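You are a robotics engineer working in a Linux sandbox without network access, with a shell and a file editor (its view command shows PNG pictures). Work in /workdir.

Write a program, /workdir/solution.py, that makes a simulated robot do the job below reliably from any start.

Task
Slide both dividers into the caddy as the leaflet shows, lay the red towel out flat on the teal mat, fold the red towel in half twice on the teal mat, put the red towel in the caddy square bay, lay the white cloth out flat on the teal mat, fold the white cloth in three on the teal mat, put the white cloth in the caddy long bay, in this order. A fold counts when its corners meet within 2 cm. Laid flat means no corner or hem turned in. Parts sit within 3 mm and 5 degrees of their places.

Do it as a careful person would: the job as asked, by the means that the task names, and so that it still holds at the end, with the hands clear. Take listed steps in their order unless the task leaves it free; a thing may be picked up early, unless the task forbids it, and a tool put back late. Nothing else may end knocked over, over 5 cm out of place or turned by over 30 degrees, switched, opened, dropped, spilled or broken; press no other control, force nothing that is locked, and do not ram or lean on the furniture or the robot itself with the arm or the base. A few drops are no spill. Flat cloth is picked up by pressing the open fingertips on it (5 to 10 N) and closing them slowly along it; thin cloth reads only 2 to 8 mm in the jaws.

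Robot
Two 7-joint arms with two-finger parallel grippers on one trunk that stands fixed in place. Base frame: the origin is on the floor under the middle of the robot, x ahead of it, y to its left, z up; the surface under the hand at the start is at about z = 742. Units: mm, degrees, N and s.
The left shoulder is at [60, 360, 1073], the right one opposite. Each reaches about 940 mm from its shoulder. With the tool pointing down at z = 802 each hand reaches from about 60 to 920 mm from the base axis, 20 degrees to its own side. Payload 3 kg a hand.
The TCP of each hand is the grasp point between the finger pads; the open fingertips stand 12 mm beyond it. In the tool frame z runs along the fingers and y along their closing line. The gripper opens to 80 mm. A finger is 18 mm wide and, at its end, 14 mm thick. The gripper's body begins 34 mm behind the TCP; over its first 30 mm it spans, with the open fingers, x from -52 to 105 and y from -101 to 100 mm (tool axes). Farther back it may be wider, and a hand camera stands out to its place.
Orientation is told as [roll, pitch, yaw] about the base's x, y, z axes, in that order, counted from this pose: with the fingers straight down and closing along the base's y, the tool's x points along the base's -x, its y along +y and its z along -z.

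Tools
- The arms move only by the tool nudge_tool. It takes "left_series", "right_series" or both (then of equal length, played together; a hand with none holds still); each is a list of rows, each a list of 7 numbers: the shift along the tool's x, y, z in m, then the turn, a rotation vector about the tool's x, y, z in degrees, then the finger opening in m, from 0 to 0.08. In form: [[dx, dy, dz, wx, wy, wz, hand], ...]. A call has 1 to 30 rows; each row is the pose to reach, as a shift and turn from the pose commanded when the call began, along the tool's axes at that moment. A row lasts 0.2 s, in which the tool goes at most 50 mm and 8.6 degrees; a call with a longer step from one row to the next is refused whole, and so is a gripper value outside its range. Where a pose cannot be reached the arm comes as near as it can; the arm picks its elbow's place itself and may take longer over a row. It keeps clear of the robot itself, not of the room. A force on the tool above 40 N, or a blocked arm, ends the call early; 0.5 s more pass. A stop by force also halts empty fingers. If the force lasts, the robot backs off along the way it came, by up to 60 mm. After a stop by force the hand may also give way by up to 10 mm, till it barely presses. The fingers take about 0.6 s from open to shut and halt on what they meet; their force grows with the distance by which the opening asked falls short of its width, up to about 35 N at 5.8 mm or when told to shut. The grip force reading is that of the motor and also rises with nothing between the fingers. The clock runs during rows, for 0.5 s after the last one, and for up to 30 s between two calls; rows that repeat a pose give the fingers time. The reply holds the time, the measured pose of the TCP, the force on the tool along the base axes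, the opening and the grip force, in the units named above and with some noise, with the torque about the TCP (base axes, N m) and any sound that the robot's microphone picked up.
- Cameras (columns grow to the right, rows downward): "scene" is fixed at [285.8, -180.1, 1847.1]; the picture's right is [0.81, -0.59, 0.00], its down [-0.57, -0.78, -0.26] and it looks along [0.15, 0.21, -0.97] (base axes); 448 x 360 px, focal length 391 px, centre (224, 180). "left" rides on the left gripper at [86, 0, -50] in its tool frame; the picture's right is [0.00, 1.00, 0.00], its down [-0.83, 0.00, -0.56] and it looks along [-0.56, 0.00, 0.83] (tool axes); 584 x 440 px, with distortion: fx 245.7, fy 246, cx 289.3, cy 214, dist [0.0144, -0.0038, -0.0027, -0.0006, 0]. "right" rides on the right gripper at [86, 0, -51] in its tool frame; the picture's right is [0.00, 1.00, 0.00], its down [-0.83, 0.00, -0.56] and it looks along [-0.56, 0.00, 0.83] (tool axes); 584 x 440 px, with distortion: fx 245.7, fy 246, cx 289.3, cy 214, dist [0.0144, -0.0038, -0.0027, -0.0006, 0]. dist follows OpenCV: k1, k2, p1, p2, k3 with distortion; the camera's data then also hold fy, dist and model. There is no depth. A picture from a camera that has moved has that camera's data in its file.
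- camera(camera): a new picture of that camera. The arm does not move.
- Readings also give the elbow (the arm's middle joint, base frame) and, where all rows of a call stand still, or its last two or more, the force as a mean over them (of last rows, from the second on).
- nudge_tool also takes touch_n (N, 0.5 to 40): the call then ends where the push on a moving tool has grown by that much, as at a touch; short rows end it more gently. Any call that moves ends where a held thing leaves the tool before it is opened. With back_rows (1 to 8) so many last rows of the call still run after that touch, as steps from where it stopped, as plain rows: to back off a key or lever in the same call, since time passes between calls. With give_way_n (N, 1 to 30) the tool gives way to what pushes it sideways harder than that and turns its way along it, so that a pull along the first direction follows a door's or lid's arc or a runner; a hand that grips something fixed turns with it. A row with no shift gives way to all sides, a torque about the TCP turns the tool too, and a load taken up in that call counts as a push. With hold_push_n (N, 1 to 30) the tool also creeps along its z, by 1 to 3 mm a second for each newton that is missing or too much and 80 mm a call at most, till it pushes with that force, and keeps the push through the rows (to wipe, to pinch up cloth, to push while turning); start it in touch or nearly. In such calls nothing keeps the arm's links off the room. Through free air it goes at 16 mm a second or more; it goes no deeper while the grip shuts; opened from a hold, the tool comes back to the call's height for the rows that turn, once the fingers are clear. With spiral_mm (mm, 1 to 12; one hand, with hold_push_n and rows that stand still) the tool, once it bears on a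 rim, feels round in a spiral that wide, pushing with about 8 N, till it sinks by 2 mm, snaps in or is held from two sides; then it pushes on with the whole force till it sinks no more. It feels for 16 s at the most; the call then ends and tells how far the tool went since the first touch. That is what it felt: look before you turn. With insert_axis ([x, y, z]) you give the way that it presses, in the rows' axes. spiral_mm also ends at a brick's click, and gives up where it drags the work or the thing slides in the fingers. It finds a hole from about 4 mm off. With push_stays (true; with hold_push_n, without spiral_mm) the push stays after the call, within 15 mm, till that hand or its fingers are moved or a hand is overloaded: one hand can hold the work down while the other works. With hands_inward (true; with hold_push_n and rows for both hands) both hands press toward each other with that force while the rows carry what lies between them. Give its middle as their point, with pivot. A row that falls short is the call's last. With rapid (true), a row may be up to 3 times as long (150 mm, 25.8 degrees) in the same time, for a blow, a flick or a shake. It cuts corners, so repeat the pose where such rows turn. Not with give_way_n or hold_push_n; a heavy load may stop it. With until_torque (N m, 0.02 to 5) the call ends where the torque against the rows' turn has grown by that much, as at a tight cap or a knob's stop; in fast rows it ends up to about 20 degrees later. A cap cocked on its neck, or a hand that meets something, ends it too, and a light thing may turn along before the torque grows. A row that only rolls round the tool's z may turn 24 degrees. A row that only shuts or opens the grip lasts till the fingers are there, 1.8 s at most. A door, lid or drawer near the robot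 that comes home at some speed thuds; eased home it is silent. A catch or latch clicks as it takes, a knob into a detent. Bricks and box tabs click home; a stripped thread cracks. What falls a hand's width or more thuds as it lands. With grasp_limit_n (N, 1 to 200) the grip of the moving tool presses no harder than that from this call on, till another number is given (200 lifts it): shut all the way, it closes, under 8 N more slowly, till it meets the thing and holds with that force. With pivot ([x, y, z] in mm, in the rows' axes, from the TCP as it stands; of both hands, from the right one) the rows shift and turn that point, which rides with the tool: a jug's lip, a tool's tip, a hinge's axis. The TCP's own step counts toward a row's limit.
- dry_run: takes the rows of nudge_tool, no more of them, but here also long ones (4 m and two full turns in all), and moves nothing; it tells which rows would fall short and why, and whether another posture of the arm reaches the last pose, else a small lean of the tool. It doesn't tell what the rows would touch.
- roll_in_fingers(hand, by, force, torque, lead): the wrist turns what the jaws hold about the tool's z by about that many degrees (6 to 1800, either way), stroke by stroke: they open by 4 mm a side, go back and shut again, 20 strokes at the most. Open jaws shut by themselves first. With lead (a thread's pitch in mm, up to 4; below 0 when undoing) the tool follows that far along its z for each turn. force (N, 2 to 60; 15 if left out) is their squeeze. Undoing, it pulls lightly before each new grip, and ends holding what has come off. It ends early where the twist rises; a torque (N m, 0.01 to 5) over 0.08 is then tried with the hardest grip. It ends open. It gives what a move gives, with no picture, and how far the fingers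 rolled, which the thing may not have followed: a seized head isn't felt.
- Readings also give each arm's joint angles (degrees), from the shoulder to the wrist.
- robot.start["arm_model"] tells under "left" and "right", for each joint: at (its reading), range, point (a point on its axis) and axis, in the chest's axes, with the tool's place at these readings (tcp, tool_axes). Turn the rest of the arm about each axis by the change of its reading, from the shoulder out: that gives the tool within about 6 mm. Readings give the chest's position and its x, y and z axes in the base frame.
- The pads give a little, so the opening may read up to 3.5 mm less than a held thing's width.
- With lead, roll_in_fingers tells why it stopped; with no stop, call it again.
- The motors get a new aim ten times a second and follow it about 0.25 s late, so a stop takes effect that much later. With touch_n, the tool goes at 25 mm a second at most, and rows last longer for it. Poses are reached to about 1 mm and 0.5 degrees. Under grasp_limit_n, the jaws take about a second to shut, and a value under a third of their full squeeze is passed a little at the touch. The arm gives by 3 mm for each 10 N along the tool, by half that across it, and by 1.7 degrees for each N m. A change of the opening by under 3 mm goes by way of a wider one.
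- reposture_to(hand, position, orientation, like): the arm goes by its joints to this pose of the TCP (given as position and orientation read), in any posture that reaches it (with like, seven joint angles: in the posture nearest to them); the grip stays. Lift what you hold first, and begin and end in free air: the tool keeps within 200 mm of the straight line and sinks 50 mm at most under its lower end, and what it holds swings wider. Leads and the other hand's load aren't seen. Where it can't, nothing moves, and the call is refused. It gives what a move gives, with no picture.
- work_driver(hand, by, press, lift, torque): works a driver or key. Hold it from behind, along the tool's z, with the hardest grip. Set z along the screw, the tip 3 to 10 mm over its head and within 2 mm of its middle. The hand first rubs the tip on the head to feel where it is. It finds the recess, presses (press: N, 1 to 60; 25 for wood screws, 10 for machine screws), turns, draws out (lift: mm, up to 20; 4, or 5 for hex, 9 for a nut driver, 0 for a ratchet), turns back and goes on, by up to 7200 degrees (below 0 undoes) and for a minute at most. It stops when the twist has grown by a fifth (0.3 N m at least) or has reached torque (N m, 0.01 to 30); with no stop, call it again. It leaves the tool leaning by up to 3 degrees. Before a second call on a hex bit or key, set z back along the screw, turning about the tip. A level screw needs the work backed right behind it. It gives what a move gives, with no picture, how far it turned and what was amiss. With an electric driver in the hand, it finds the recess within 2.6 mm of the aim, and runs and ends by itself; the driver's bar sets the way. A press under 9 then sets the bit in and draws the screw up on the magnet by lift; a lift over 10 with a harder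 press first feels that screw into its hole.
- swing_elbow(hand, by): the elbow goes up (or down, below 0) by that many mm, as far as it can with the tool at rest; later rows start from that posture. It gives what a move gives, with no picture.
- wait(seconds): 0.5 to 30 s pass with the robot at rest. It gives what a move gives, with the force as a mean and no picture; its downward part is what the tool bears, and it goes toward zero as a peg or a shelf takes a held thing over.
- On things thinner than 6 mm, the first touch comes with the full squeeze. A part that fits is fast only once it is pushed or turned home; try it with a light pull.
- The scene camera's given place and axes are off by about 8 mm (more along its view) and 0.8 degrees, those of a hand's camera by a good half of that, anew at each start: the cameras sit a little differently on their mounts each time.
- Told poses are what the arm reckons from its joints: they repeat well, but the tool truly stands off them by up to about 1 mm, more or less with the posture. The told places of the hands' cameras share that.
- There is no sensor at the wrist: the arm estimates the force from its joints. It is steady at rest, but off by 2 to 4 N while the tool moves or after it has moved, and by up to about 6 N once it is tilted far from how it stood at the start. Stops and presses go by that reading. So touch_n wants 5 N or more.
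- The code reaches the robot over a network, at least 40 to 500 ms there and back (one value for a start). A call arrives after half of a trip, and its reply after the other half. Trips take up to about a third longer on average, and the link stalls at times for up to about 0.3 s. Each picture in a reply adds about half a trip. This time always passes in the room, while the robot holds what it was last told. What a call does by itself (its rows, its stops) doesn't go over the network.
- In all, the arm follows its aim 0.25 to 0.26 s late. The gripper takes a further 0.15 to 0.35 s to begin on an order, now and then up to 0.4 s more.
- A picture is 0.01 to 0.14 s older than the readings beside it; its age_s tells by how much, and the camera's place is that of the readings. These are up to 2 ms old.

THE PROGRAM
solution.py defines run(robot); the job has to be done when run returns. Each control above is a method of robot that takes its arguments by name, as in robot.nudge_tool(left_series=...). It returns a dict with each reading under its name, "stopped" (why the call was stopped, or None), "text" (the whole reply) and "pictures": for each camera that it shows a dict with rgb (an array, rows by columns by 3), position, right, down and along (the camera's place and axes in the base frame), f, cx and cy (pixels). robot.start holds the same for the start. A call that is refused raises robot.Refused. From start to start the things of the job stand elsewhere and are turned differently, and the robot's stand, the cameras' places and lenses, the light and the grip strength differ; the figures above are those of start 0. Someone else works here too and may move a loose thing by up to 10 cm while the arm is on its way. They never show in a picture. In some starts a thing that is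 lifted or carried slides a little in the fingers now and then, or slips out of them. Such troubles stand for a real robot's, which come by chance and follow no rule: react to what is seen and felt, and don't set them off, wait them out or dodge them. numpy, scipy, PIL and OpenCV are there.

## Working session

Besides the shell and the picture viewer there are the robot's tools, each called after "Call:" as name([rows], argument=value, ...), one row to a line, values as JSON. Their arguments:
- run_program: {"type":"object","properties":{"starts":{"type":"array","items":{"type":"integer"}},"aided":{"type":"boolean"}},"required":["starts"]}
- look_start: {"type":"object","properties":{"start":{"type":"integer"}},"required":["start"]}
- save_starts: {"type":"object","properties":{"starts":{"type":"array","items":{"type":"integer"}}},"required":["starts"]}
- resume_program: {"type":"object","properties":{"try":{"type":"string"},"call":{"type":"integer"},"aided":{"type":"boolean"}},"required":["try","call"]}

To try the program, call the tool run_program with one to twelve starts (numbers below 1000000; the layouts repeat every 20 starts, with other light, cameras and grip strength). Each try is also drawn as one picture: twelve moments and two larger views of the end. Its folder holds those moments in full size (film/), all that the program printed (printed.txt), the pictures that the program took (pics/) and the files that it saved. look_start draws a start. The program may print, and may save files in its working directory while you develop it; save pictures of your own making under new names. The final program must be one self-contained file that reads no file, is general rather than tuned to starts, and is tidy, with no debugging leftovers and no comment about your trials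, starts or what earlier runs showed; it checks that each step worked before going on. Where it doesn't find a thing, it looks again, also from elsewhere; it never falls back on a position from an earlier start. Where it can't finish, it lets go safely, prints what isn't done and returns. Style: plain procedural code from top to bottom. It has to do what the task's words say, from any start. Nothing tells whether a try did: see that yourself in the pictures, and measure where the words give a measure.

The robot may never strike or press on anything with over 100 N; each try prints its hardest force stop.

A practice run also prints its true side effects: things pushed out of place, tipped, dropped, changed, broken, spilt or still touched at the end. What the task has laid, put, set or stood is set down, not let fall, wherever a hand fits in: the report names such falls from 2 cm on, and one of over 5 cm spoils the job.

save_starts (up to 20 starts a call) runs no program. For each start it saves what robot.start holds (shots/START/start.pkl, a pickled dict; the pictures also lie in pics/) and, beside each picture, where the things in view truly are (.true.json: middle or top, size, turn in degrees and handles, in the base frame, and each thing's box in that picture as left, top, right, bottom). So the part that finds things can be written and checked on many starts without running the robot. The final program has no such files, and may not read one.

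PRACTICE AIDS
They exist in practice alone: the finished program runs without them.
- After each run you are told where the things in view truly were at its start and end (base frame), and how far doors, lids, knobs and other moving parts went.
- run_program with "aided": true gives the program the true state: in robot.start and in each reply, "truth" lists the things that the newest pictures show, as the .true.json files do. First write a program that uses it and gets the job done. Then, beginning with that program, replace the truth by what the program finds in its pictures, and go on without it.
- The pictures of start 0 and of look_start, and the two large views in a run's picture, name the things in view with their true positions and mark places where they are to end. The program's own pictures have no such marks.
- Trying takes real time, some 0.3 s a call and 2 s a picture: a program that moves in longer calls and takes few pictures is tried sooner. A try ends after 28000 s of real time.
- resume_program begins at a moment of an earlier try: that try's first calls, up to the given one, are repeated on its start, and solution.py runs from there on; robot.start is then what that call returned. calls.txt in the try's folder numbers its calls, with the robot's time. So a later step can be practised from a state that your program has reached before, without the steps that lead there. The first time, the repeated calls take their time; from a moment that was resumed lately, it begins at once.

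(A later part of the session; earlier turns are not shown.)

Call:
run_program(starts=[0,1,2,3,4,5,6,7,8,9,10,11], aided=true)

```text
start 0: the program ran to its end; ended at 219 s after 62 calls; force stops 0; side effects: none; picture: runs/009_start0/film.png
truly, at the start (base frame, mm): long divider middle [510.0, 476.0, 769.0], turned -90.0 degrees; short divider middle [510.0, 417.0, 769.0], turned -90.0 degrees; red towel middle [449.0, 309.0, 756.0], its own corners [[382.0, 377.0, 753.0], [386.0, 242.0, 742.0], [508.0, 230.0, 749.0], [533.0, 359.0, 741.0]], 31% lying open; teal mat top [525.0, 40.0, 742.0], turned -90.0 degrees; caddy square bay top [457.0, -232.0, 744.0], turned -90.0 degrees; white cloth middle [624.0, 300.0, 755.0], its own corners [[575.0, 381.0, 741.0], [577.0, 242.0, 741.0], [705.0, 211.0, 741.0], [681.0, 391.0, 741.0]], 36% lying open; caddy long bay top [510.0, -382.0, 744.0], turned -90.0 degrees; caddy middle [510.0, -295.0, 760.0], turned -90.0 degrees; leaflet middle [883.0, -29.0, 873.0], turned -98.0 degrees
truly, at the end (base frame, mm): long divider middle [510.0, 476.0, 769.0], turned -90.0 degrees; short divider middle [511.0, 417.0, 769.0], turned -90.0 degrees; red towel middle [450.0, 55.0, 749.0], its own corners [[571.0, 1.0, 751.0], [443.0, 222.0, 741.0], [545.0, 78.0, 743.0], [415.0, -71.0, 743.0]], 51% lying open; teal mat top [525.0, 40.0, 742.0], turned -90.0 degrees; caddy square bay top [457.0, -232.0, 744.0], turned -90.0 degrees; white cloth middle [624.0, 299.0, 755.0], its own corners [[575.0, 382.0, 741.0], [575.0, 240.0, 741.0], [705.0, 211.0, 741.0], [681.0, 391.0, 741.0]], 37% lying open; caddy long bay top [510.0, -382.0, 744.0], turned -90.0 degrees; caddy middle [510.0, -295.0, 760.0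], turned -90.0 degrees
red towel: the fingers did not catch the cloth
red towel: the fingers did not catch the cloth
red towel: the fingers did not catch the cloth
red towel: the fingers did not catch the cloth
FAILED the red towel does not lie flat

start 1: the program ran to its end; ended at 191 s after 62 calls; force stops 4, the hardest at 40 N; side effects: none; picture: runs/009_start1/film.png
truly, at the start (base frame, mm): long divider middle [510.0, 476.0, 769.0], turned -90.0 degrees; short divider middle [510.0, 417.0, 769.0], turned -90.0 degrees; red towel middle [449.0, 310.0, 756.0], its own corners [[382.0, 377.0, 753.0], [386.0, 243.0, 742.0], [508.0, 230.0, 749.0], [533.0, 359.0, 741.0]], 31% lying open; teal mat top [525.0, 40.0, 742.0], turned -90.0 degrees; caddy square bay top [458.0, -232.0, 744.0], turned -90.0 degrees; white cloth middle [624.0, 300.0, 755.0], its own corners [[575.0, 381.0, 741.0], [577.0, 242.0, 741.0], [705.0, 212.0, 741.0], [681.0, 391.0, 741.0]], 36% lying open; caddy long bay top [510.0, -382.0, 744.0], turned -90.0 degrees; caddy middle [510.0, -295.0, 760.0], turned -90.0 degrees; leaflet middle [869.0, -161.0, 873.0], turned -82.0 degrees; stock carton middle [915.0, 500.0, 795.0], turned -94.0 degrees
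truly, at the end (base frame, mm): long divider middle [510.0, 476.0, 769.0], turned -90.0 degrees; short divider middle [510.0, 417.0, 769.0], turned -90.0 degrees; red towel middle [450.0, 308.0, 755.0], its own corners [[382.0, 377.0, 753.0], [385.0, 243.0, 742.0], [503.0, 219.0, 747.0], [540.0, 353.0, 741.0]], 33% lying open; teal mat top [525.0, 40.0, 742.0], turned -90.0 degrees; caddy square bay top [458.0, -232.0, 744.0], turned -90.0 degrees; white cloth middle [534.0, 102.0, 749.0], its own corners [[483.0, -55.0, 758.0], [523.0, 174.0, 747.0], [641.0, 207.0, 743.0], [416.0, 116.0, 743.0]], 49% lying open; caddy long bay top [510.0, -382.0, 744.0], turned -90.0 degrees; caddy middle [510.0, -295.0, 760.0], turned -90.0 degrees
white cloth: the fingers did not catch the cloth
white cloth: the fingers did not catch the cloth
white cloth: the fingers did not catch the cloth
white cloth: the fingers did not catch the cloth
white cloth: the fingers did not catch the cloth
FAILED the white cloth does not lie flat

start 2: the program ran to its end; ended at 194 s after 68 calls; force stops 2, the hardest at 40 N; side effects: none; picture: runs/009_start2/film.png
truly, at the start (base frame, mm): long divider middle [510.0, 476.0, 769.0], turned -90.0 degrees; short divider middle [510.0, 417.0, 769.0], turned -90.0 degrees; red towel middle [449.0, 310.0, 756.0], its own corners [[382.0, 377.0, 753.0], [386.0, 243.0, 742.0], [508.0, 230.0, 749.0], [533.0, 359.0, 741.0]], 31% lying open; teal mat top [525.0, 40.0, 742.0], turned -90.0 degrees; caddy square bay top [458.0, -232.0, 744.0], turned -90.0 degrees; white cloth middle [624.0, 300.0, 755.0], its own corners [[575.0, 381.0, 741.0], [577.0, 242.0, 741.0], [705.0, 212.0, 741.0], [681.0, 391.0, 741.0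]], 36% lying open; caddy long bay top [510.0, -382.0, 744.0], turned -90.0 degrees; caddy middle [510.0, -295.0, 760.0], turned -90.0 degrees
truly, at the end (base frame, mm): long divider middle [510.0, 476.0, 769.0], turned -90.0 degrees; short divider middle [510.0, 417.0, 769.0], turned -90.0 degrees; red towel middle [510.0, 122.0, 758.0], its own corners [[470.0, 171.0, 746.0], [454.0, 142.0, 745.0], [472.0, 211.0, 769.0], [515.0, -11.0, 743.0]], 30% lying open; teal mat top [525.0, 40.0, 742.0], turned -90.0 degrees; caddy square bay top [458.0, -232.0, 744.0], turned -90.0 degrees; white cloth middle [624.0, 300.0, 754.0], its own corners [[575.0, 381.0, 741.0], [573.0, 241.0, 741.0], [705.0, 212.0, 741.0], [681.0, 391.0, 741.0]], 37% lying open; caddy long bay top [510.0, -382.0, 744.0], turned -90.0 degrees; caddy middle [510.0, -295.0, 760.0], turned -90.0 degrees; leaflet middle [861.0, 28.0, 873.0], turned -104.0 degrees
red towel: the fingers did not catch the cloth
FAILED the red towel does not lie flat

start 3: the program ran to its end; ended at 137 s after 49 calls; force stops 0; side effects: none; picture: runs/009_start3/film.png
truly, at the start (base frame, mm): long divider middle [510.0, 476.0, 769.0], turned -90.0 degrees; short divider middle [510.0, 417.0, 769.0], turned -90.0 degrees; red towel middle [449.0, 309.0, 756.0], its own corners [[382.0, 377.0, 753.0], [386.0, 242.0, 742.0], [508.0, 230.0, 749.0], [533.0, 359.0, 741.0]], 31% lying open; teal mat top [525.0, 40.0, 742.0], turned -90.0 degrees; caddy square bay top [457.0, -232.0, 744.0], turned -90.0 degrees; white cloth middle [624.0, 300.0, 755.0], its own corners [[575.0, 381.0, 741.0], [577.0, 242.0, 741.0], [705.0, 211.0, 741.0], [681.0, 391.0, 741.0]], 36% lying open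; caddy long bay top [510.0, -382.0, 744.0], turned -90.0 degrees; caddy middle [510.0, -295.0, 760.0], turned -90.0 degrees; leaflet middle [865.0, 2.0, 873.0], turned -102.0 degrees; stock carton middle [915.0, 500.0, 795.0], turned -94.0 degrees
truly, at the end (base frame, mm): long divider middle [510.0, 476.0, 769.0], turned -90.0 degrees; short divider middle [510.0, 418.0, 769.0], turned -90.0 degrees; red towel middle [450.0, 309.0, 755.0], its own corners [[382.0, 377.0, 753.0], [385.0, 243.0, 742.0], [512.0, 229.0, 742.0], [537.0, 356.0, 741.0]], 32% lying open; teal mat top [525.0, 40.0, 742.0], turned -90.0 degrees; caddy square bay top [457.0, -232.0, 744.0], turned -90.0 degrees; white cloth middle [504.0, 117.0, 748.0], its own corners [[568.0, 283.0, 741.0], [439.0, 178.0, 744.0], [490.0, -53.0, 743.0], [487.0, 125.0, 743.0]], 47% lying open; caddy long bay top [510.0, -382.0, 744.0], turned -90.0 degrees; caddy middle [510.0, -295.0, 760.0], turned -90.0 degrees
white cloth: the fingers did not catch the cloth
white cloth: the fingers did not catch the cloth
white cloth: a hand did not get to its place
white cloth: a hand did not get to its place
white cloth: a hand did not get to its place
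FAILED the white cloth does not lie flat

start 4: the program ran to its end; ended at 230 s after 66 calls; force stops 1, the hardest at 40 N; side effects: none; picture: runs/009_start4/film.png
truly, at the start (base frame, mm): long divider middle [510.0, 476.0, 769.0], turned -90.0 degrees; short divider middle [510.0, 417.0, 769.0], turned -90.0 degrees; red towel middle [449.0, 310.0, 756.0], its own corners [[382.0, 377.0, 753.0], [386.0, 243.0, 742.0], [508.0, 230.0, 749.0], [533.0, 359.0, 741.0]], 31% lying open; teal mat top [525.0, 40.0, 742.0], turned -90.0 degrees; caddy square bay top [458.0, -232.0, 744.0], turned -90.0 degrees; white cloth middle [624.0, 300.0, 755.0], its own corners [[575.0, 381.0, 741.0], [577.0, 242.0, 741.0], [705.0, 212.0, 741.0], [681.0, 391.0, 741.0]], 36% lying open; caddy long bay top [510.0, -382.0, 744.0], turned -90.0 degrees; caddy middle [510.0, -295.0, 760.0], turned -90.0 degrees
truly, at the end (base frame, mm): long divider middle [510.0, 476.0, 769.0], turned -90.0 degrees; short divider middle [510.0, 417.0, 769.0], turned -90.0 degrees; red towel middle [352.0, 46.0, 754.0], its own corners [[354.0, -21.0, 743.0], [338.0, -67.0, 741.0], [348.0, 118.0, 741.0], [386.0, 164.0, 743.0]], 32% lying open; teal mat top [525.0, 40.0, 742.0], turned -90.0 degrees; caddy square bay top [458.0, -232.0, 744.0], turned -90.0 degrees; white cloth middle [624.0, 300.0, 755.0], its own corners [[575.0, 381.0, 741.0], [576.0, 242.0, 741.0], [705.0, 212.0, 741.0], [681.0, 391.0, 741.0]], 36% lying open; caddy long bay top [510.0, -382.0, 744.0], turned -90.0 degrees; caddy middle [510.0, -295.0, 760.0], turned -90.0 degrees
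red towel: the fingers did not catch the cloth
red towel: the fingers did not catch the cloth
red towel: stopped in row 3 (left hand): the arm was blocked (upper arm on something outside); the commanded pose is now the measured one
FAILED the red towel does not lie flat

start 5: the program ran to its end; ended at 206 s after 61 calls; force stops 0; side effects: none; picture: runs/009_start5/film.png
truly, at the start (base frame, mm): long divider middle [510.0, 476.0, 769.0], turned -90.0 degrees; short divider middle [510.0, 417.0, 769.0], turned -90.0 degrees; red towel middle [449.0, 310.0, 756.0], its own corners [[382.0, 377.0, 753.0], [386.0, 243.0, 742.0], [508.0, 230.0, 749.0], [533.0, 359.0, 741.0]], 31% lying open; teal mat top [525.0, 40.0, 742.0], turned -90.0 degrees; caddy square bay top [458.0, -232.0, 744.0], turned -90.0 degrees; white cloth middle [624.0, 300.0, 755.0], its own corners [[575.0, 381.0, 741.0], [577.0, 242.0, 741.0], [705.0, 212.0, 741.0], [681.0, 391.0, 741.0]], 36% lying open; caddy long bay top [510.0, -382.0, 744.0], turned -90.0 degrees; caddy middle [510.0, -295.0, 760.0], turned -90.0 degrees; leaflet middle [880.0, 42.0, 873.0], turned -87.0 degrees
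truly, at the end (base frame, mm): long divider middle [510.0, 476.0, 769.0], turned -90.0 degrees; short divider middle [510.0, 417.0, 769.0], turned -90.0 degrees; red towel middle [449.0, 306.0, 755.0], its own corners [[381.0, 377.0, 753.0], [385.0, 242.0, 742.0], [527.0, 226.0, 745.0], [535.0, 359.0, 741.0]], 35% lying open; teal mat top [525.0, 40.0, 742.0], turned -90.0 degrees; caddy square bay top [458.0, -232.0, 744.0], turned -90.0 degrees; white cloth middle [513.0, 50.0, 758.0], its own corners [[466.0, -24.0, 743.0], [487.0, -26.0, 769.0], [520.0, 93.0, 743.0], [480.0, 70.0, 747.0]], 25% lying open; caddy long bay top [510.0, -382.0, 744.0], turned -90.0 degrees; caddy middle [510.0, -295.0, 760.0], turned -90.0 degrees
white cloth: the fingers did not catch the cloth
white cloth: the fingers did not catch the cloth
FAILED the white cloth does not lie flat

start 6: the program ran to its end; ended at 241 s after 77 calls; force stops 3, the hardest at 40 N; side effects: none; picture: runs/009_start6/film.png
truly, at the start (base frame, mm): long divider middle [510.0, 476.0, 769.0], turned -90.0 degrees; short divider middle [510.0, 417.0, 769.0], turned -90.0 degrees; red towel middle [449.0, 309.0, 756.0], its own corners [[382.0, 377.0, 753.0], [386.0, 242.0, 742.0], [508.0, 230.0, 749.0], [533.0, 359.0, 741.0]], 31% lying open; teal mat top [525.0, 40.0, 742.0], turned -90.0 degrees; caddy square bay top [457.0, -232.0, 744.0], turned -90.0 degrees; white cloth middle [624.0, 300.0, 755.0], its own corners [[575.0, 381.0, 741.0], [577.0, 242.0, 741.0], [705.0, 211.0, 741.0], [681.0, 391.0, 741.0]], 36% lying open; caddy long bay top [510.0, -382.0, 744.0], turned -90.0 degrees; leaflet middle [825.0, 55.0, 873.0], turned -90.0 degrees; caddy middle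 [510.0, -295.0, 760.0], turned -90.0 degrees
truly, at the end (base frame, mm): long divider middle [510.0, 476.0, 769.0], turned -90.0 degrees; short divider middle [510.0, 417.0, 769.0], turned -90.0 degrees; red towel middle [508.0, 28.0, 754.0], its own corners [[466.0, 115.0, 771.0], [523.0, -79.0, 754.0], [542.0, 148.0, 745.0], [559.0, 76.0, 756.0]], 31% lying open; teal mat top [525.0, 40.0, 742.0], turned -90.0 degrees; caddy square bay top [457.0, -232.0, 744.0], turned -90.0 degrees; white cloth middle [623.0, 300.0, 754.0], its own corners [[575.0, 382.0, 741.0], [566.0, 241.0, 741.0], [705.0, 211.0, 741.0], [681.0, 391.0, 741.0]], 38% lying open; caddy long bay top [510.0, -382.0, 744.0], turned -90.0 degrees; caddy middle [510.0, -295.0, 760.0], turned -90.0 degrees; leaflet middle [825.0, 55.0, 873.0], turned -90.0 degrees
red towel: the fingers did not catch the cloth
FAILED the red towel does not lie flat

start 7: the program ran to its end; ended at 243 s after 65 calls; force stops 0; side effects: none; picture: runs/009_start7/film.png
truly, at the start (base frame, mm): long divider middle [510.0, 476.0, 769.0], turned -90.0 degrees; short divider middle [510.0, 417.0, 769.0], turned -90.0 degrees; red towel middle [449.0, 309.0, 756.0], its own corners [[382.0, 377.0, 753.0], [386.0, 242.0, 742.0], [508.0, 230.0, 749.0], [533.0, 359.0, 741.0]], 31% lying open; teal mat top [525.0, 40.0, 742.0], turned -90.0 degrees; caddy square bay top [457.0, -232.0, 744.0], turned -90.0 degrees; white cloth middle [624.0, 300.0, 755.0], its own corners [[575.0, 381.0, 741.0], [577.0, 242.0, 741.0], [705.0, 211.0, 741.0], [681.0, 391.0, 741.0]], 36% lying open; caddy long bay top [510.0, -382.0, 744.0], turned -90.0 degrees; caddy middle [510.0, -295.0, 760.0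], turned -90.0 degrees; leaflet middle [831.0, -100.0, 873.0], turned -90.0 degrees
truly, at the end (base frame, mm): long divider middle [510.0, 476.0, 769.0], turned -90.0 degrees; short divider middle [510.0, 418.0, 769.0], turned -90.0 degrees; red towel middle [450.0, 309.0, 756.0], its own corners [[382.0, 377.0, 753.0], [386.0, 242.0, 742.0], [509.0, 229.0, 747.0], [538.0, 355.0, 741.0]], 32% lying open; teal mat top [525.0, 40.0, 742.0], turned -90.0 degrees; caddy square bay top [457.0, -232.0, 744.0], turned -90.0 degrees; white cloth middle [514.0, 62.0, 753.0], its own corners [[504.0, 114.0, 743.0], [473.0, 108.0, 743.0], [508.0, -42.0, 743.0], [472.0, 136.0, 745.0]], 31% lying open; caddy long bay top [510.0, -382.0, 744.0], turned -90.0 degrees; caddy middle [510.0, -295.0, 760.0], turned -90.0 degrees; leaflet middle [831.0, -100.0, 873.0], turned -90.0 degrees
white cloth: the fingers did not catch the cloth
white cloth: the fingers did not catch the cloth
FAILED the white cloth does not lie flat

start 8: the program ran to its end; ended at 220 s after 69 calls; force stops 1, the hardest at 40 N; side effects: none; picture: runs/009_start8/film.png
truly, at the start (base frame, mm): long divider middle [510.0, 476.0, 769.0], turned -90.0 degrees; short divider middle [510.0, 417.0, 769.0], turned -90.0 degrees; red towel middle [449.0, 310.0, 756.0], its own corners [[382.0, 377.0, 753.0], [386.0, 243.0, 742.0], [508.0, 230.0, 749.0], [533.0, 359.0, 741.0]], 31% lying open; teal mat top [525.0, 40.0, 742.0], turned -90.0 degrees; caddy square bay top [458.0, -232.0, 744.0], turned -90.0 degrees; white cloth middle [624.0, 300.0, 755.0], its own corners [[575.0, 381.0, 741.0], [577.0, 242.0, 741.0], [705.0, 212.0, 741.0], [681.0, 391.0, 741.0]],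 36% lying open; caddy long bay top [510.0, -382.0, 744.0], turned -90.0 degrees; caddy middle [510.0, -295.0, 760.0], turned -90.0 degrees
truly, at the end (base frame, mm): long divider middle [510.0, 476.0, 769.0], turned -90.0 degrees; short divider middle [511.0, 417.0, 769.0], turned -90.0 degrees; red towel middle [514.0, 109.0, 754.0], its own corners [[498.0, 88.0, 745.0], [521.0, 192.0, 779.0], [468.0, -44.0, 752.0], [537.0, 182.0, 770.0]], 28% lying open; teal mat top [525.0, 40.0, 742.0], turned -90.0 degrees; caddy square bay top [458.0, -232.0, 744.0], turned -90.0 degrees; white cloth middle [624.0, 300.0, 755.0], its own corners [[575.0, 381.0, 741.0], [576.0, 242.0, 741.0], [705.0, 212.0, 741.0], [681.0, 391.0, 741.0]], 36% lying open; caddy long bay top [510.0, -382.0, 744.0], turned -90.0 degrees; caddy middle [510.0, -295.0, 760.0], turned -90.0 degrees; leaflet middle [836.0, -9.0, 873.0], turned -96.0 degrees
red towel: the fingers did not catch the cloth
red towel: the fingers did not catch the cloth
FAILED the red towel does not lie flat

start 9: the program ran to its end; ended at 184 s after 66 calls; force stops 3, the hardest at 40 N; side effects: none; picture: runs/009_start9/film.png
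truly, at the start (base frame, mm): long divider middle [510.0, 476.0, 769.0], turned -90.0 degrees; short divider middle [510.0, 417.0, 769.0], turned -90.0 degrees; red towel middle [449.0, 309.0, 756.0], its own corners [[382.0, 377.0, 753.0], [386.0, 242.0, 742.0], [508.0, 230.0, 749.0], [533.0, 359.0, 741.0]], 31% lying open; teal mat top [525.0, 40.0, 742.0], turned -90.0 degrees; caddy square bay top [457.0, -232.0, 744.0], turned -90.0 degrees; white cloth middle [624.0, 300.0, 755.0], its own corners [[575.0, 381.0, 741.0], [577.0, 242.0, 741.0], [705.0, 211.0, 741.0], [681.0, 391.0, 741.0]], 36% lying open; caddy long bay top [510.0, -382.0, 744.0], turned -90.0 degrees; leaflet middle [867.0, -61.0, 873.0], turned -94.0 degrees; caddy middle [510.0, -295.0, 760.0], turned -90.0 degrees
truly, at the end (base frame, mm): long divider middle [510.0, 476.0, 769.0], turned -90.0 degrees; short divider middle [510.0, 417.0, 769.0], turned -90.0 degrees; red towel middle [450.0, 308.0, 755.0], its own corners [[382.0, 377.0, 753.0], [385.0, 243.0, 742.0], [514.0, 230.0, 746.0], [539.0, 356.0, 741.0]], 32% lying open; teal mat top [525.0, 40.0, 742.0], turned -90.0 degrees; caddy square bay top [457.0, -232.0, 744.0], turned -90.0 degrees; white cloth middle [502.0, 79.0, 752.0], its own corners [[439.0, 102.0, 742.0], [458.0, -19.0, 743.0], [580.0, 161.0, 743.0], [485.0, 204.0, 742.0]], 39% lying open; caddy long bay top [510.0, -382.0, 744.0], turned -90.0 degrees; caddy middle [510.0, -295.0, 760.0], turned -90.0 degrees
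white cloth: the fingers did not catch the cloth
white cloth: the fingers did not catch the cloth
white cloth: the fingers did not catch the cloth
FAILED the white cloth does not lie flat

start 10: the program ran to its end; ended at 215 s after 67 calls; force stops 2, the hardest at 40 N; side effects: none; picture: runs/009_start10/film.png
truly, at the start (base frame, mm): long divider middle [510.0, 476.0, 769.0], turned -90.0 degrees; short divider middle [510.0, 417.0, 769.0], turned -90.0 degrees; red towel middle [449.0, 309.0, 756.0], its own corners [[382.0, 377.0, 753.0], [386.0, 242.0, 742.0], [508.0, 230.0, 749.0], [533.0, 359.0, 741.0]], 31% lying open; teal mat top [525.0, 40.0, 742.0], turned -90.0 degrees; caddy square bay top [457.0, -232.0, 744.0], turned -90.0 degrees; white cloth middle [624.0, 300.0, 755.0], its own corners [[575.0, 381.0, 741.0], [577.0, 242.0, 741.0], [705.0, 211.0, 741.0], [681.0, 391.0, 741.0]], 36% lying open; caddy long bay top [510.0, -382.0, 744.0], turned -90.0 degrees; caddy middle [510.0, -295.0, 760.0], turned -90.0 degrees; stock carton middle [915.0, 500.0, 795.0], turned -94.0 degrees
truly, at the end (base frame, mm): long divider middle [510.0, 476.0, 769.0], turned -90.0 degrees; short divider middle [511.0, 417.0, 769.0], turned -90.0 degrees; red towel middle [479.0, 68.0, 753.0], its own corners [[496.0, 180.0, 743.0], [418.0, 204.0, 743.0], [508.0, 38.0, 743.0], [489.0, 2.0, 752.0]], 40% lying open; teal mat top [525.0, 40.0, 742.0], turned -90.0 degrees; caddy square bay top [457.0, -232.0, 744.0], turned -90.0 degrees; white cloth middle [624.0, 300.0, 755.0], its own corners [[575.0, 381.0, 741.0], [575.0, 242.0, 741.0], [705.0, 211.0, 741.0], [681.0, 391.0, 741.0]], 36% lying open; caddy long bay top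 [510.0, -382.0, 744.0], turned -90.0 degrees; caddy middle [510.0, -295.0, 760.0], turned -90.0 degrees; leaflet middle [810.0, -96.0, 873.0], turned -100.0 degrees
red towel: the fingers did not catch the cloth
red towel: the fingers did not catch the cloth
FAILED the red towel does not lie flat

start 11: the program ran to its end; ended at 233 s after 67 calls; force stops 0; side effects: none; picture: runs/009_start11/film.png
truly, at the start (base frame, mm): long divider middle [510.0, 476.0, 769.0], turned -90.0 degrees; short divider middle [510.0, 417.0, 769.0], turned -90.0 degrees; red towel middle [449.0, 310.0, 756.0], its own corners [[382.0, 377.0, 753.0], [386.0, 243.0, 742.0], [508.0, 230.0, 749.0], [533.0, 359.0, 741.0]], 31% lying open; teal mat top [525.0, 40.0, 742.0], turned -90.0 degrees; caddy square bay top [458.0, -232.0, 744.0], turned -90.0 degrees; white cloth middle [624.0, 300.0, 755.0], its own corners [[575.0, 381.0, 741.0], [577.0, 242.0, 741.0], [705.0, 212.0, 741.0], [681.0, 391.0, 741.0]], 36% lying open; caddy long bay top [510.0, -382.0, 744.0], turned -90.0 degrees; caddy middle [510.0, -295.0, 760.0], turned -90.0 degrees
truly, at the end (base frame, mm): long divider middle [510.0, 476.0, 769.0], turned -90.0 degrees; short divider middle [510.0, 417.0, 769.0], turned -90.0 degrees; red towel middle [453.0, 46.0, 758.0], its own corners [[447.0, 123.0, 743.0], [495.0, 94.0, 752.0], [490.0, 19.0, 775.0], [440.0, 147.0, 758.0]], 26% lying open; teal mat top [525.0, 40.0, 742.0], turned -90.0 degrees; caddy square bay top [458.0, -232.0, 744.0], turned -90.0 degrees; white cloth middle [525.0, 99.0, 758.0], its own corners [[496.0, 100.0, 743.0], [540.0, 247.0, 742.0], [497.0, 162.0, 743.0], [497.0, -51.0, 757.0]], 46% lying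 open; caddy long bay top [510.0, -382.0, 744.0], turned -90.0 degrees; caddy middle [510.0, -295.0, 760.0], turned -90.0 degrees; leaflet middle [816.0, -131.0, 873.0], turned -101.0 degrees
white cloth: the fingers did not catch the cloth
FAILED the white cloth does not lie flat
```

```bash
cd /workdir; ls; ls dev; ls runs | tail -30; wc -l dev/p*.py dev/dbg.py
```

```text
__pycache__
dev
pics
runs
shots
solution.py
start0
v
dbg.py
e1.py
e2.py
e3.py
e4.py
e5.py
e6.py
e7.py
e8.py
lib0.py
mk.sh
mont.py
off.py
p00_head.py
p10_motion.py
p20_vision.py
p30_survey.py
p40_dividers.py
p50_cloth_seeing.py
p60_cloth.py
sheet.py
005_start9
006_start1
006_start13
006_start3
006_start8
007_start0
007_start1
007_start10
007_start11
007_start2
007_start3
007_start4
007_start5
007_start6
007_start7
007_start8
007_start9
008_start2
009_start0
009_start1
009_start10
009_start11
009_start2
009_start3
009_start4
009_start5
009_start6
009_start7
009_start8
009_start9
   37 dev/p00_head.py
  159 dev/p10_motion.py
  157 dev/p20_vision.py
  201 dev/p30_survey.py
  299 dev/p40_dividers.py
   79 dev/p50_cloth_seeing.py
  215 dev/p60_cloth.py
   55 dev/dbg.py
 1202 total
```

```bash
cd /workdir/dev; cat p00_head.py p10_motion.py p20_vision.py
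```

```text
"""Fit the dividers into the caddy, then flatten, fold and stow the towel and the cloth.

Lengths are in mm, angles in degrees, and everything is in the robot's base frame.
"""
import itertools
import math

import cv2
import numpy as np
from scipy import ndimage
from scipy.optimize import least_squares
from scipy.spatial.transform import Rotation

HANDS = ("left", "right")
SIDE = {"left": 1.0, "right": -1.0}
SHOULDER = {"left": np.array([60.0, 360.0]), "right": np.array([60.0, -360.0])}
REACH = 795.0                      # level reach from a shoulder with the tool pointing down
TIP = 12.0                         # the fingertips stand this far beyond the TCP
CAMERA_AT = np.array([86.0, 0.0, -50.0])
UP = np.array([0.0, 0.0, 1.0])

SURFACE = 742.0                    # about the height of the work surface, until it is measured
MAT_SIZE = (340.0, 320.0)
MAT_THICKNESS = 2.0
MAT_TINT = np.array([0.477, 1.0, 0.951])
CADDY_SIZE, CADDY_HEIGHT, CADDY_WALL = 304.0, 40.0, 4.0
LONG_SLOT, SHORT_SLOT = -24.0, 45.0        # how far the slots lie from the caddy's middle, in its own axes
DIVIDER_LENGTH = {"long": 294.0, "short": 168.0}
DIVIDER_HEIGHT, DIVIDER_THICKNESS = 50.0, 4.0
CLOTH_SIDE = 250.0
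CLOTH_NAME = {"red": "red towel", "white": "white cloth"}

STATE = {}


class Trouble(Exception):
    """A step did not come out as it should."""


# ---------------------------------------------------------------- moving the hands

def turned(yaw=0.0, pitch=0.0, roll=0.0):
    """Tool axes for these angles, counted from the pose with the fingers straight down."""
    return Rotation.from_euler("xyz", [roll, pitch, yaw], degrees=True).as_matrix() @ np.diag([-1.0, 1.0, -1.0])


def unit(vector):
    return np.asarray(vector, float) / max(np.linalg.norm(vector), 1e-9)


def heading(vector):
    return math.degrees(math.atan2(vector[1], vector[0]))


def towards(angle):
    return np.array([math.cos(math.radians(angle)), math.sin(math.radians(angle))])


def across(vector):
    """The level vector turned a quarter turn to the left."""
    return np.array([-vector[1], vector[0]])


def wrapped(angle, middle=0.0, period=360.0):
    return (angle - middle + period / 2) % period - period / 2 + middle


def at(xy, z):
    return np.array([xy[0], xy[1], z], float)


def other(hand):
    return "right" if hand == "left" else "left"


def stretch_to(hand, point):
    return np.linalg.norm(np.asarray(point)[:2] - SHOULDER[hand])


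def nearer_hand(point):
    return min(HANDS, key=lambda hand: stretch_to(hand, point))


def position(hand):
    return np.array(STATE["reading"][hand + "_position"], float)


def axes(hand):
    roll, pitch, yaw = STATE["reading"][hand + "_orientation"]
    return turned(yaw, pitch, roll)


def force(hand):
    return np.array(STATE["reading"][hand + "_wrist_force"], float)


def opening(hand):
    return STATE["reading"][hand + "_grip_width"]


def holding(hand):
    return STATE["grip"][hand] == 0 and opening(hand) > 0.8


def play(paths, **options):
    """Run each hand through its list of (position, axes, opening); returns why it stopped, or None."""
    count = max(len(path) for path in paths.values())
    for first in range(0, count, 30):
        series = {}
        for hand, path in paths.items():
            origin, frame = position(hand), axes(hand)
            part = (list(path) + [path[-1]] * (count - len(path)))[first:first + 30]
            series[hand + "_series"] = [
                [float(v) for v in (*(frame.T @ (place - origin) / 1000),
                                    *Rotation.from_matrix(frame.T @ pose).as_rotvec(degrees=True),
                                    min(grip, 80.0) / 1000)]
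                for place, pose, grip in part]
            STATE["grip"][hand] = part[-1][2]
        STATE["reading"] = STATE["robot"].nudge_tool(**series, **options)
        if STATE["reading"]["stopped"]:
            return STATE["reading"]["stopped"]
    return None


def yaw_and_lean(hand, pose):
    """Split tool axes into a turn about the vertical, within the wrist's range, and the lean that remains."""
    x, y, z, w = Rotation.from_matrix(pose @ turned().T).as_quat()
    yaw = wrapped(2 * math.degrees(math.atan2(z, w)), -70 * SIDE[hand])
    return yaw, Rotation.from_matrix(turned(yaw).T @ pose).as_rotvec(degrees=True)


def route(goals, step, rest):
    """Paths that take the hands through their waypoints together, with a soft start and end.

    goals maps a hand to a waypoint (position, axes, opening) or to a list of them; None keeps a value.
    """
    tracks = {}
    for hand, points in goals.items():
        place, pose, grip = position(hand), axes(hand), STATE["grip"][hand]
        track = [np.hstack([place, *yaw_and_lean(hand, pose), grip])]
        for point in points if isinstance(points, list) else [points]:
            point = tuple(point) + (None,) * (3 - len(point))
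            place, pose, grip = (old if new is None else new for old, new in zip((place, pose, grip), point))
            track.append(np.hstack([place, *yaw_and_lean(hand, pose), grip]))
        tracks[hand] = np.array(track)
    legs = np.max([np.maximum(np.linalg.norm(np.diff(t[:, :3], axis=0), axis=1) / step,
                              np.hypot(np.diff(t[:, 3]), np.linalg.norm(np.diff(t[:, 4:7], axis=0), axis=1)) / 7.2)
                   for t in tracks.values()], axis=0) + 1e-3
    marks = np.concatenate([[0.0], np.cumsum(legs)])
    strides = np.ones(math.ceil(marks[-1]) + 1)
    strides[[0, -1]] = 0.5
    moments = np.concatenate([np.cumsum(strides) / strides.sum() * marks[-1], [marks[-1]] * rest])
    paths = {}
    for hand, track in tracks.items():
        rows = np.column_stack([np.interp(moments, marks, track[:, k]) for k in range(7)])
        grips = track[np.clip(np.searchsorted(marks, moments), 1, len(marks) - 1), 7]
        paths[hand] = [(row[:3], turned(row[3]) @ Rotation.from_rotvec(row[4:], degrees=True).as_matrix(), grip)
                       for row, grip in zip(rows, grips)]
    return paths


def move(goals, step=42.0, rest=0, **options):
    return play(route(goals, step, rest), **options)


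def go(goals, **options):
    """Move through free air, and make sure that the hands got there."""
    for _ in range(2):
        why = move(goals, **options)
        if why:
            raise Trouble(why)
        goals = {hand: points[-1] if isinstance(points, list) else points for hand, points in goals.items()}
        if all(np.linalg.norm(position(hand) - point[0]) < 8 for hand, point in goals.items()):
            return
    raise Trouble("a hand did not get to its place")


def settle(hand, place, pose):
    """Bring a hand to a pose as exactly as the arm allows."""
    for _ in range(4):
        why = move({hand: (place, pose)}, step=15.0, rest=1)
        if why:
            raise Trouble(why)
        if np.linalg.norm(position(hand) - place) < 0.35 and Rotation.from_matrix(axes(hand).T @ pose).magnitude() < 0.003:
            return


def set_grip(grips, rows=1):
    """Open or shut the fingers with the hands at rest."""
    return play({hand: [(position(hand), axes(hand), grip)] * rows for hand, grip in grips.items()})


def camera_pose(spot, yaw=0.0, pitch=20.0, roll=0.0):
    """The waypoint that brings a hand's camera to the spot."""
    pose = turned(yaw, pitch, roll)
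    return np.asarray(spot, float) - pose @ CAMERA_AT, pose


# ---------------------------------------------------------------- seeing

def mounted(view, mount):
    """The view as seen from a camera that sits off its told place by mount (shift, then turn, in its own axes)."""
    place, frame = view["told"]
    return dict(view, place=place + frame @ mount[:3],
                frame=frame @ Rotation.from_rotvec(mount[3:6], degrees=True).as_matrix())


def view_of(picture, hand):
    frame = Rotation.from_matrix(np.column_stack([picture["right"], picture["down"], picture["along"]])).as_matrix()
    lens = np.array([[picture["f"], 0, picture["cx"]], [0, picture.get("fy", picture["f"]), picture["cy"]], [0, 0, 1.0]])
    view = mounted({"rgb": np.asarray(picture["rgb"], np.float32) * STATE["balance"][hand],
                    "told": (np.array(picture["position"], float), frame),
                    "lens": lens, "dist": np.array(picture.get("dist", np.zeros(5)), float),
                    "tcp": position(hand), "tool": axes(hand), "opening": opening(hand)}, STATE["mount"][hand])
    view["free"] = clear_of_hand(view)
    return view


def look(hand):
    return view_of(STATE["robot"].camera(camera=hand)["pictures"][hand], hand)


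def pixels_of(view, points):
    """Where the points show in the picture; points out of sight get a place outside it."""
    local = (np.asarray(points, float) - view["place"]) @ view["frame"]
    depth = np.maximum(local[..., 2], 1e-6)
    x, y = local[..., 0] / depth, local[..., 1] / depth
    excess = np.maximum(np.hypot(x, y) / 1.9, 1.0)
    x, y = x / excess, y / excess
    k1, k2, p1, p2, k3 = view["dist"]
    r2 = x * x + y * y
    swell = 1 + r2 * (k1 + r2 * (k2 + r2 * k3))
    u = view["lens"][0, 0] * (x * swell + 2 * p1 * x * y + p2 * (r2 + 2 * x * x)) + view["lens"][0, 2]
    v = view["lens"][1, 1] * (y * swell + 2 * p2 * x * y + p1 * (r2 + 2 * y * y)) + view["lens"][1, 2]
    return np.stack([u, v], axis=-1)


def rays_of(view, pixels):
    flat = cv2.undistortPoints(np.asarray(pixels, float).reshape(-1, 1, 2), view["lens"], view["dist"]).reshape(-1, 2)
    return np.column_stack([flat, np.ones(len(flat))]) @ view["frame"].T


def on_plane(view, pixels, point, normal=UP):
    """Where the pixels' rays meet the plane through the point."""
    rays = rays_of(view, pixels)
    return view["place"] + rays * ((np.asarray(point) - view["place"]) @ normal / (rays @ normal))[:, None]


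def sample(image, pixels, outside=0.0):
    pixels = np.asarray(pixels, np.float32)
    return cv2.remap(image, pixels[..., 0].copy(), pixels[..., 1].copy(), cv2.INTER_LINEAR,
                     borderMode=cv2.BORDER_CONSTANT, borderValue=(outside,) * 3)


def tints(rgb):
    """Redness and blueness against green, each between -1 and 1 and free of brightness."""
    red, green, blue = np.moveaxis(cv2.GaussianBlur(rgb, (0, 0), 0.8), -1, 0)
    return (red - green) / (red + green + 6), (blue - green) / (blue + green + 6)


def light(view, weights):
    """A mix of the colour channels in linear light, in which blurred edges keep their place."""
    return (128 * (view["rgb"] / 128) ** 2.1) @ np.float32(weights)


def colour_mask(rgb, colour):
    redness, blueness = tints(rgb)
    if colour == "teal":
        return (redness < -0.17) & (blueness > -0.2)
    if colour == "yellow":
        return (blueness < -0.6) & (redness < 0.4)
    if colour == "red":
        return (redness + 0.6 * blueness > 0.13) & (redness > 0.12) & (blueness > -0.45)
    neutral = (redness > -0.12) & (redness < 0.16) & (blueness > -0.15 + 0.2 * np.maximum(redness, 0))
    return neutral & (rgb.sum(axis=-1) > 12)


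def blobs(mask, least):
    """The connected parts of a mask that have at least so many pixels, largest first."""
    count, labels, stats, _ = cv2.connectedComponentsWithStats(mask.astype(np.uint8), connectivity=4)
    order = 1 + np.argsort(-stats[1:, cv2.CC_STAT_AREA])
    return [labels == k for k in order if stats[k, cv2.CC_STAT_AREA] >= least]


def clear_of_hand(view):
    """The part of a hand's picture that its own fingers and body leave free."""
    free = np.ones(view["rgb"].shape[:2], np.uint8)
    half = view["opening"] / 2
    for side in (-1, 1):
        for box in ([(x, y, z) for x in (-14, 14) for y in (half - 4, half + 19) for z in (-14, 16)],
                    [(x, y, z) for x in (-16, 17) for y in (half + 2, half + 33) for z in (-6, -36)]):
            corners = view["tcp"] + np.array(box) * [1, side, 1] @ view["tool"].T
            cv2.fillConvexPoly(free, cv2.convexHull(pixels_of(view, corners).astype(np.int32)), 0)
    body = view["tcp"] + np.array([[24, 0, -29]]) @ view["tool"].T
    free[max(int(pixels_of(view, body)[0, 1]), 0):] = 0
    return free


def plan(view, z, middle, half, grain=1.0):
    """A picture of the plane at height z from straight above: rows run along x, columns along y."""
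    ticks = np.arange(-half, half + grain / 2, grain)
    xs, ys = np.meshgrid(middle[0] + ticks, middle[1] + ticks, indexing="ij")
    pixels = pixels_of(view, np.stack([xs, ys, np.full_like(xs, z)], axis=-1))
    return {"rgb": sample(view["rgb"], pixels), "seen": sample(view["free"].astype(np.float32), pixels) > 0.99,
            "origin": np.asarray(middle[:2], float) - half, "grain": grain}


def outline(chart, mask):
    """The outer border of a mask in a plan, as points in the base frame, counter-clockwise."""
    borders, _ = cv2.findContours(mask.astype(np.uint8), cv2.RETR_EXTERNAL, cv2.CHAIN_APPROX_NONE)
    points = chart["origin"] + max(borders, key=len)[:, 0, ::-1] * chart["grain"]
    return points if cv2.contourArea(points.astype(np.float32), True) > 0 else points[::-1]


def box_round(points):
    """Middle, heading of the longer side, length and width of the least rectangle round the points."""
    middle, (length, width), angle = cv2.minAreaRect(np.asarray(points, np.float32))
    if length < width:
        length, width, angle = width, length, angle + 90
    return np.array(middle, float), wrapped(angle, 0, 180), length, width


def box_corners(middle, angle, length, width, z):
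    along = towards(angle)
    return np.array([at(middle + a * along * length / 2 + b * across(along) * width / 2, z)
                     for a, b in ((-1, -1), (1, -1), (1, 1), (-1, 1))])


def edge_pixels(view, signal, start, end, inward, search, least):
    """Where the signal rises most steeply towards the inside, near the picture of the line from start to end."""
    shares = np.linspace(0.06, 0.94, 40)[:, None]
    points = start + (end - start) * shares
    base = pixels_of(view, points)
    run = pixels_of(view, points + unit(end - start)) - base
    normal = np.column_stack([-run[:, 1], run[:, 0]]) / np.maximum(np.linalg.norm(run, axis=1), 1e-9)[:, None]
    normal *= np.sign(np.sum(normal * (pixels_of(view, points + inward) - base), axis=1))[:, None]
    offsets = np.arange(-search - 2, search + 2.01, 0.25)
    grid = base[:, None] + normal[:, None] * offsets[:, None]
    sideways = normal[:, None, ::-1] * [1, -1]
    profiles = np.mean([sample(signal, grid + k * sideways) for k in (-2, -1, 0, 1, 2)], axis=0)
    slopes = 4 * ndimage.gaussian_filter1d(profiles, 3.0, axis=1, order=1)
    peaks = 1 + np.argmax(slopes[:, 1:-1], axis=1)
    before, top, after = (slopes[np.arange(len(base)), peaks + k] for k in (-1, 0, 1))
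    found = offsets[peaks] + 0.125 * (after - before) / np.maximum(2 * top - before - after, 1e-6)
    free = sample(view["free"].astype(np.float32), grid).min(axis=1) > 0.99
    return (base + normal * found[:, None])[free & (np.abs(found) < search) & (top > least)]


def misses(view, pixels, start, end):
    """How many pixels each of these lies off the picture of the line from start to end."""
    if not len(pixels):
        return np.zeros(0)
    return rays_of(view, pixels) @ unit(np.cross(start - view["place"], end - view["place"])) * view["lens"][0, 0]
```

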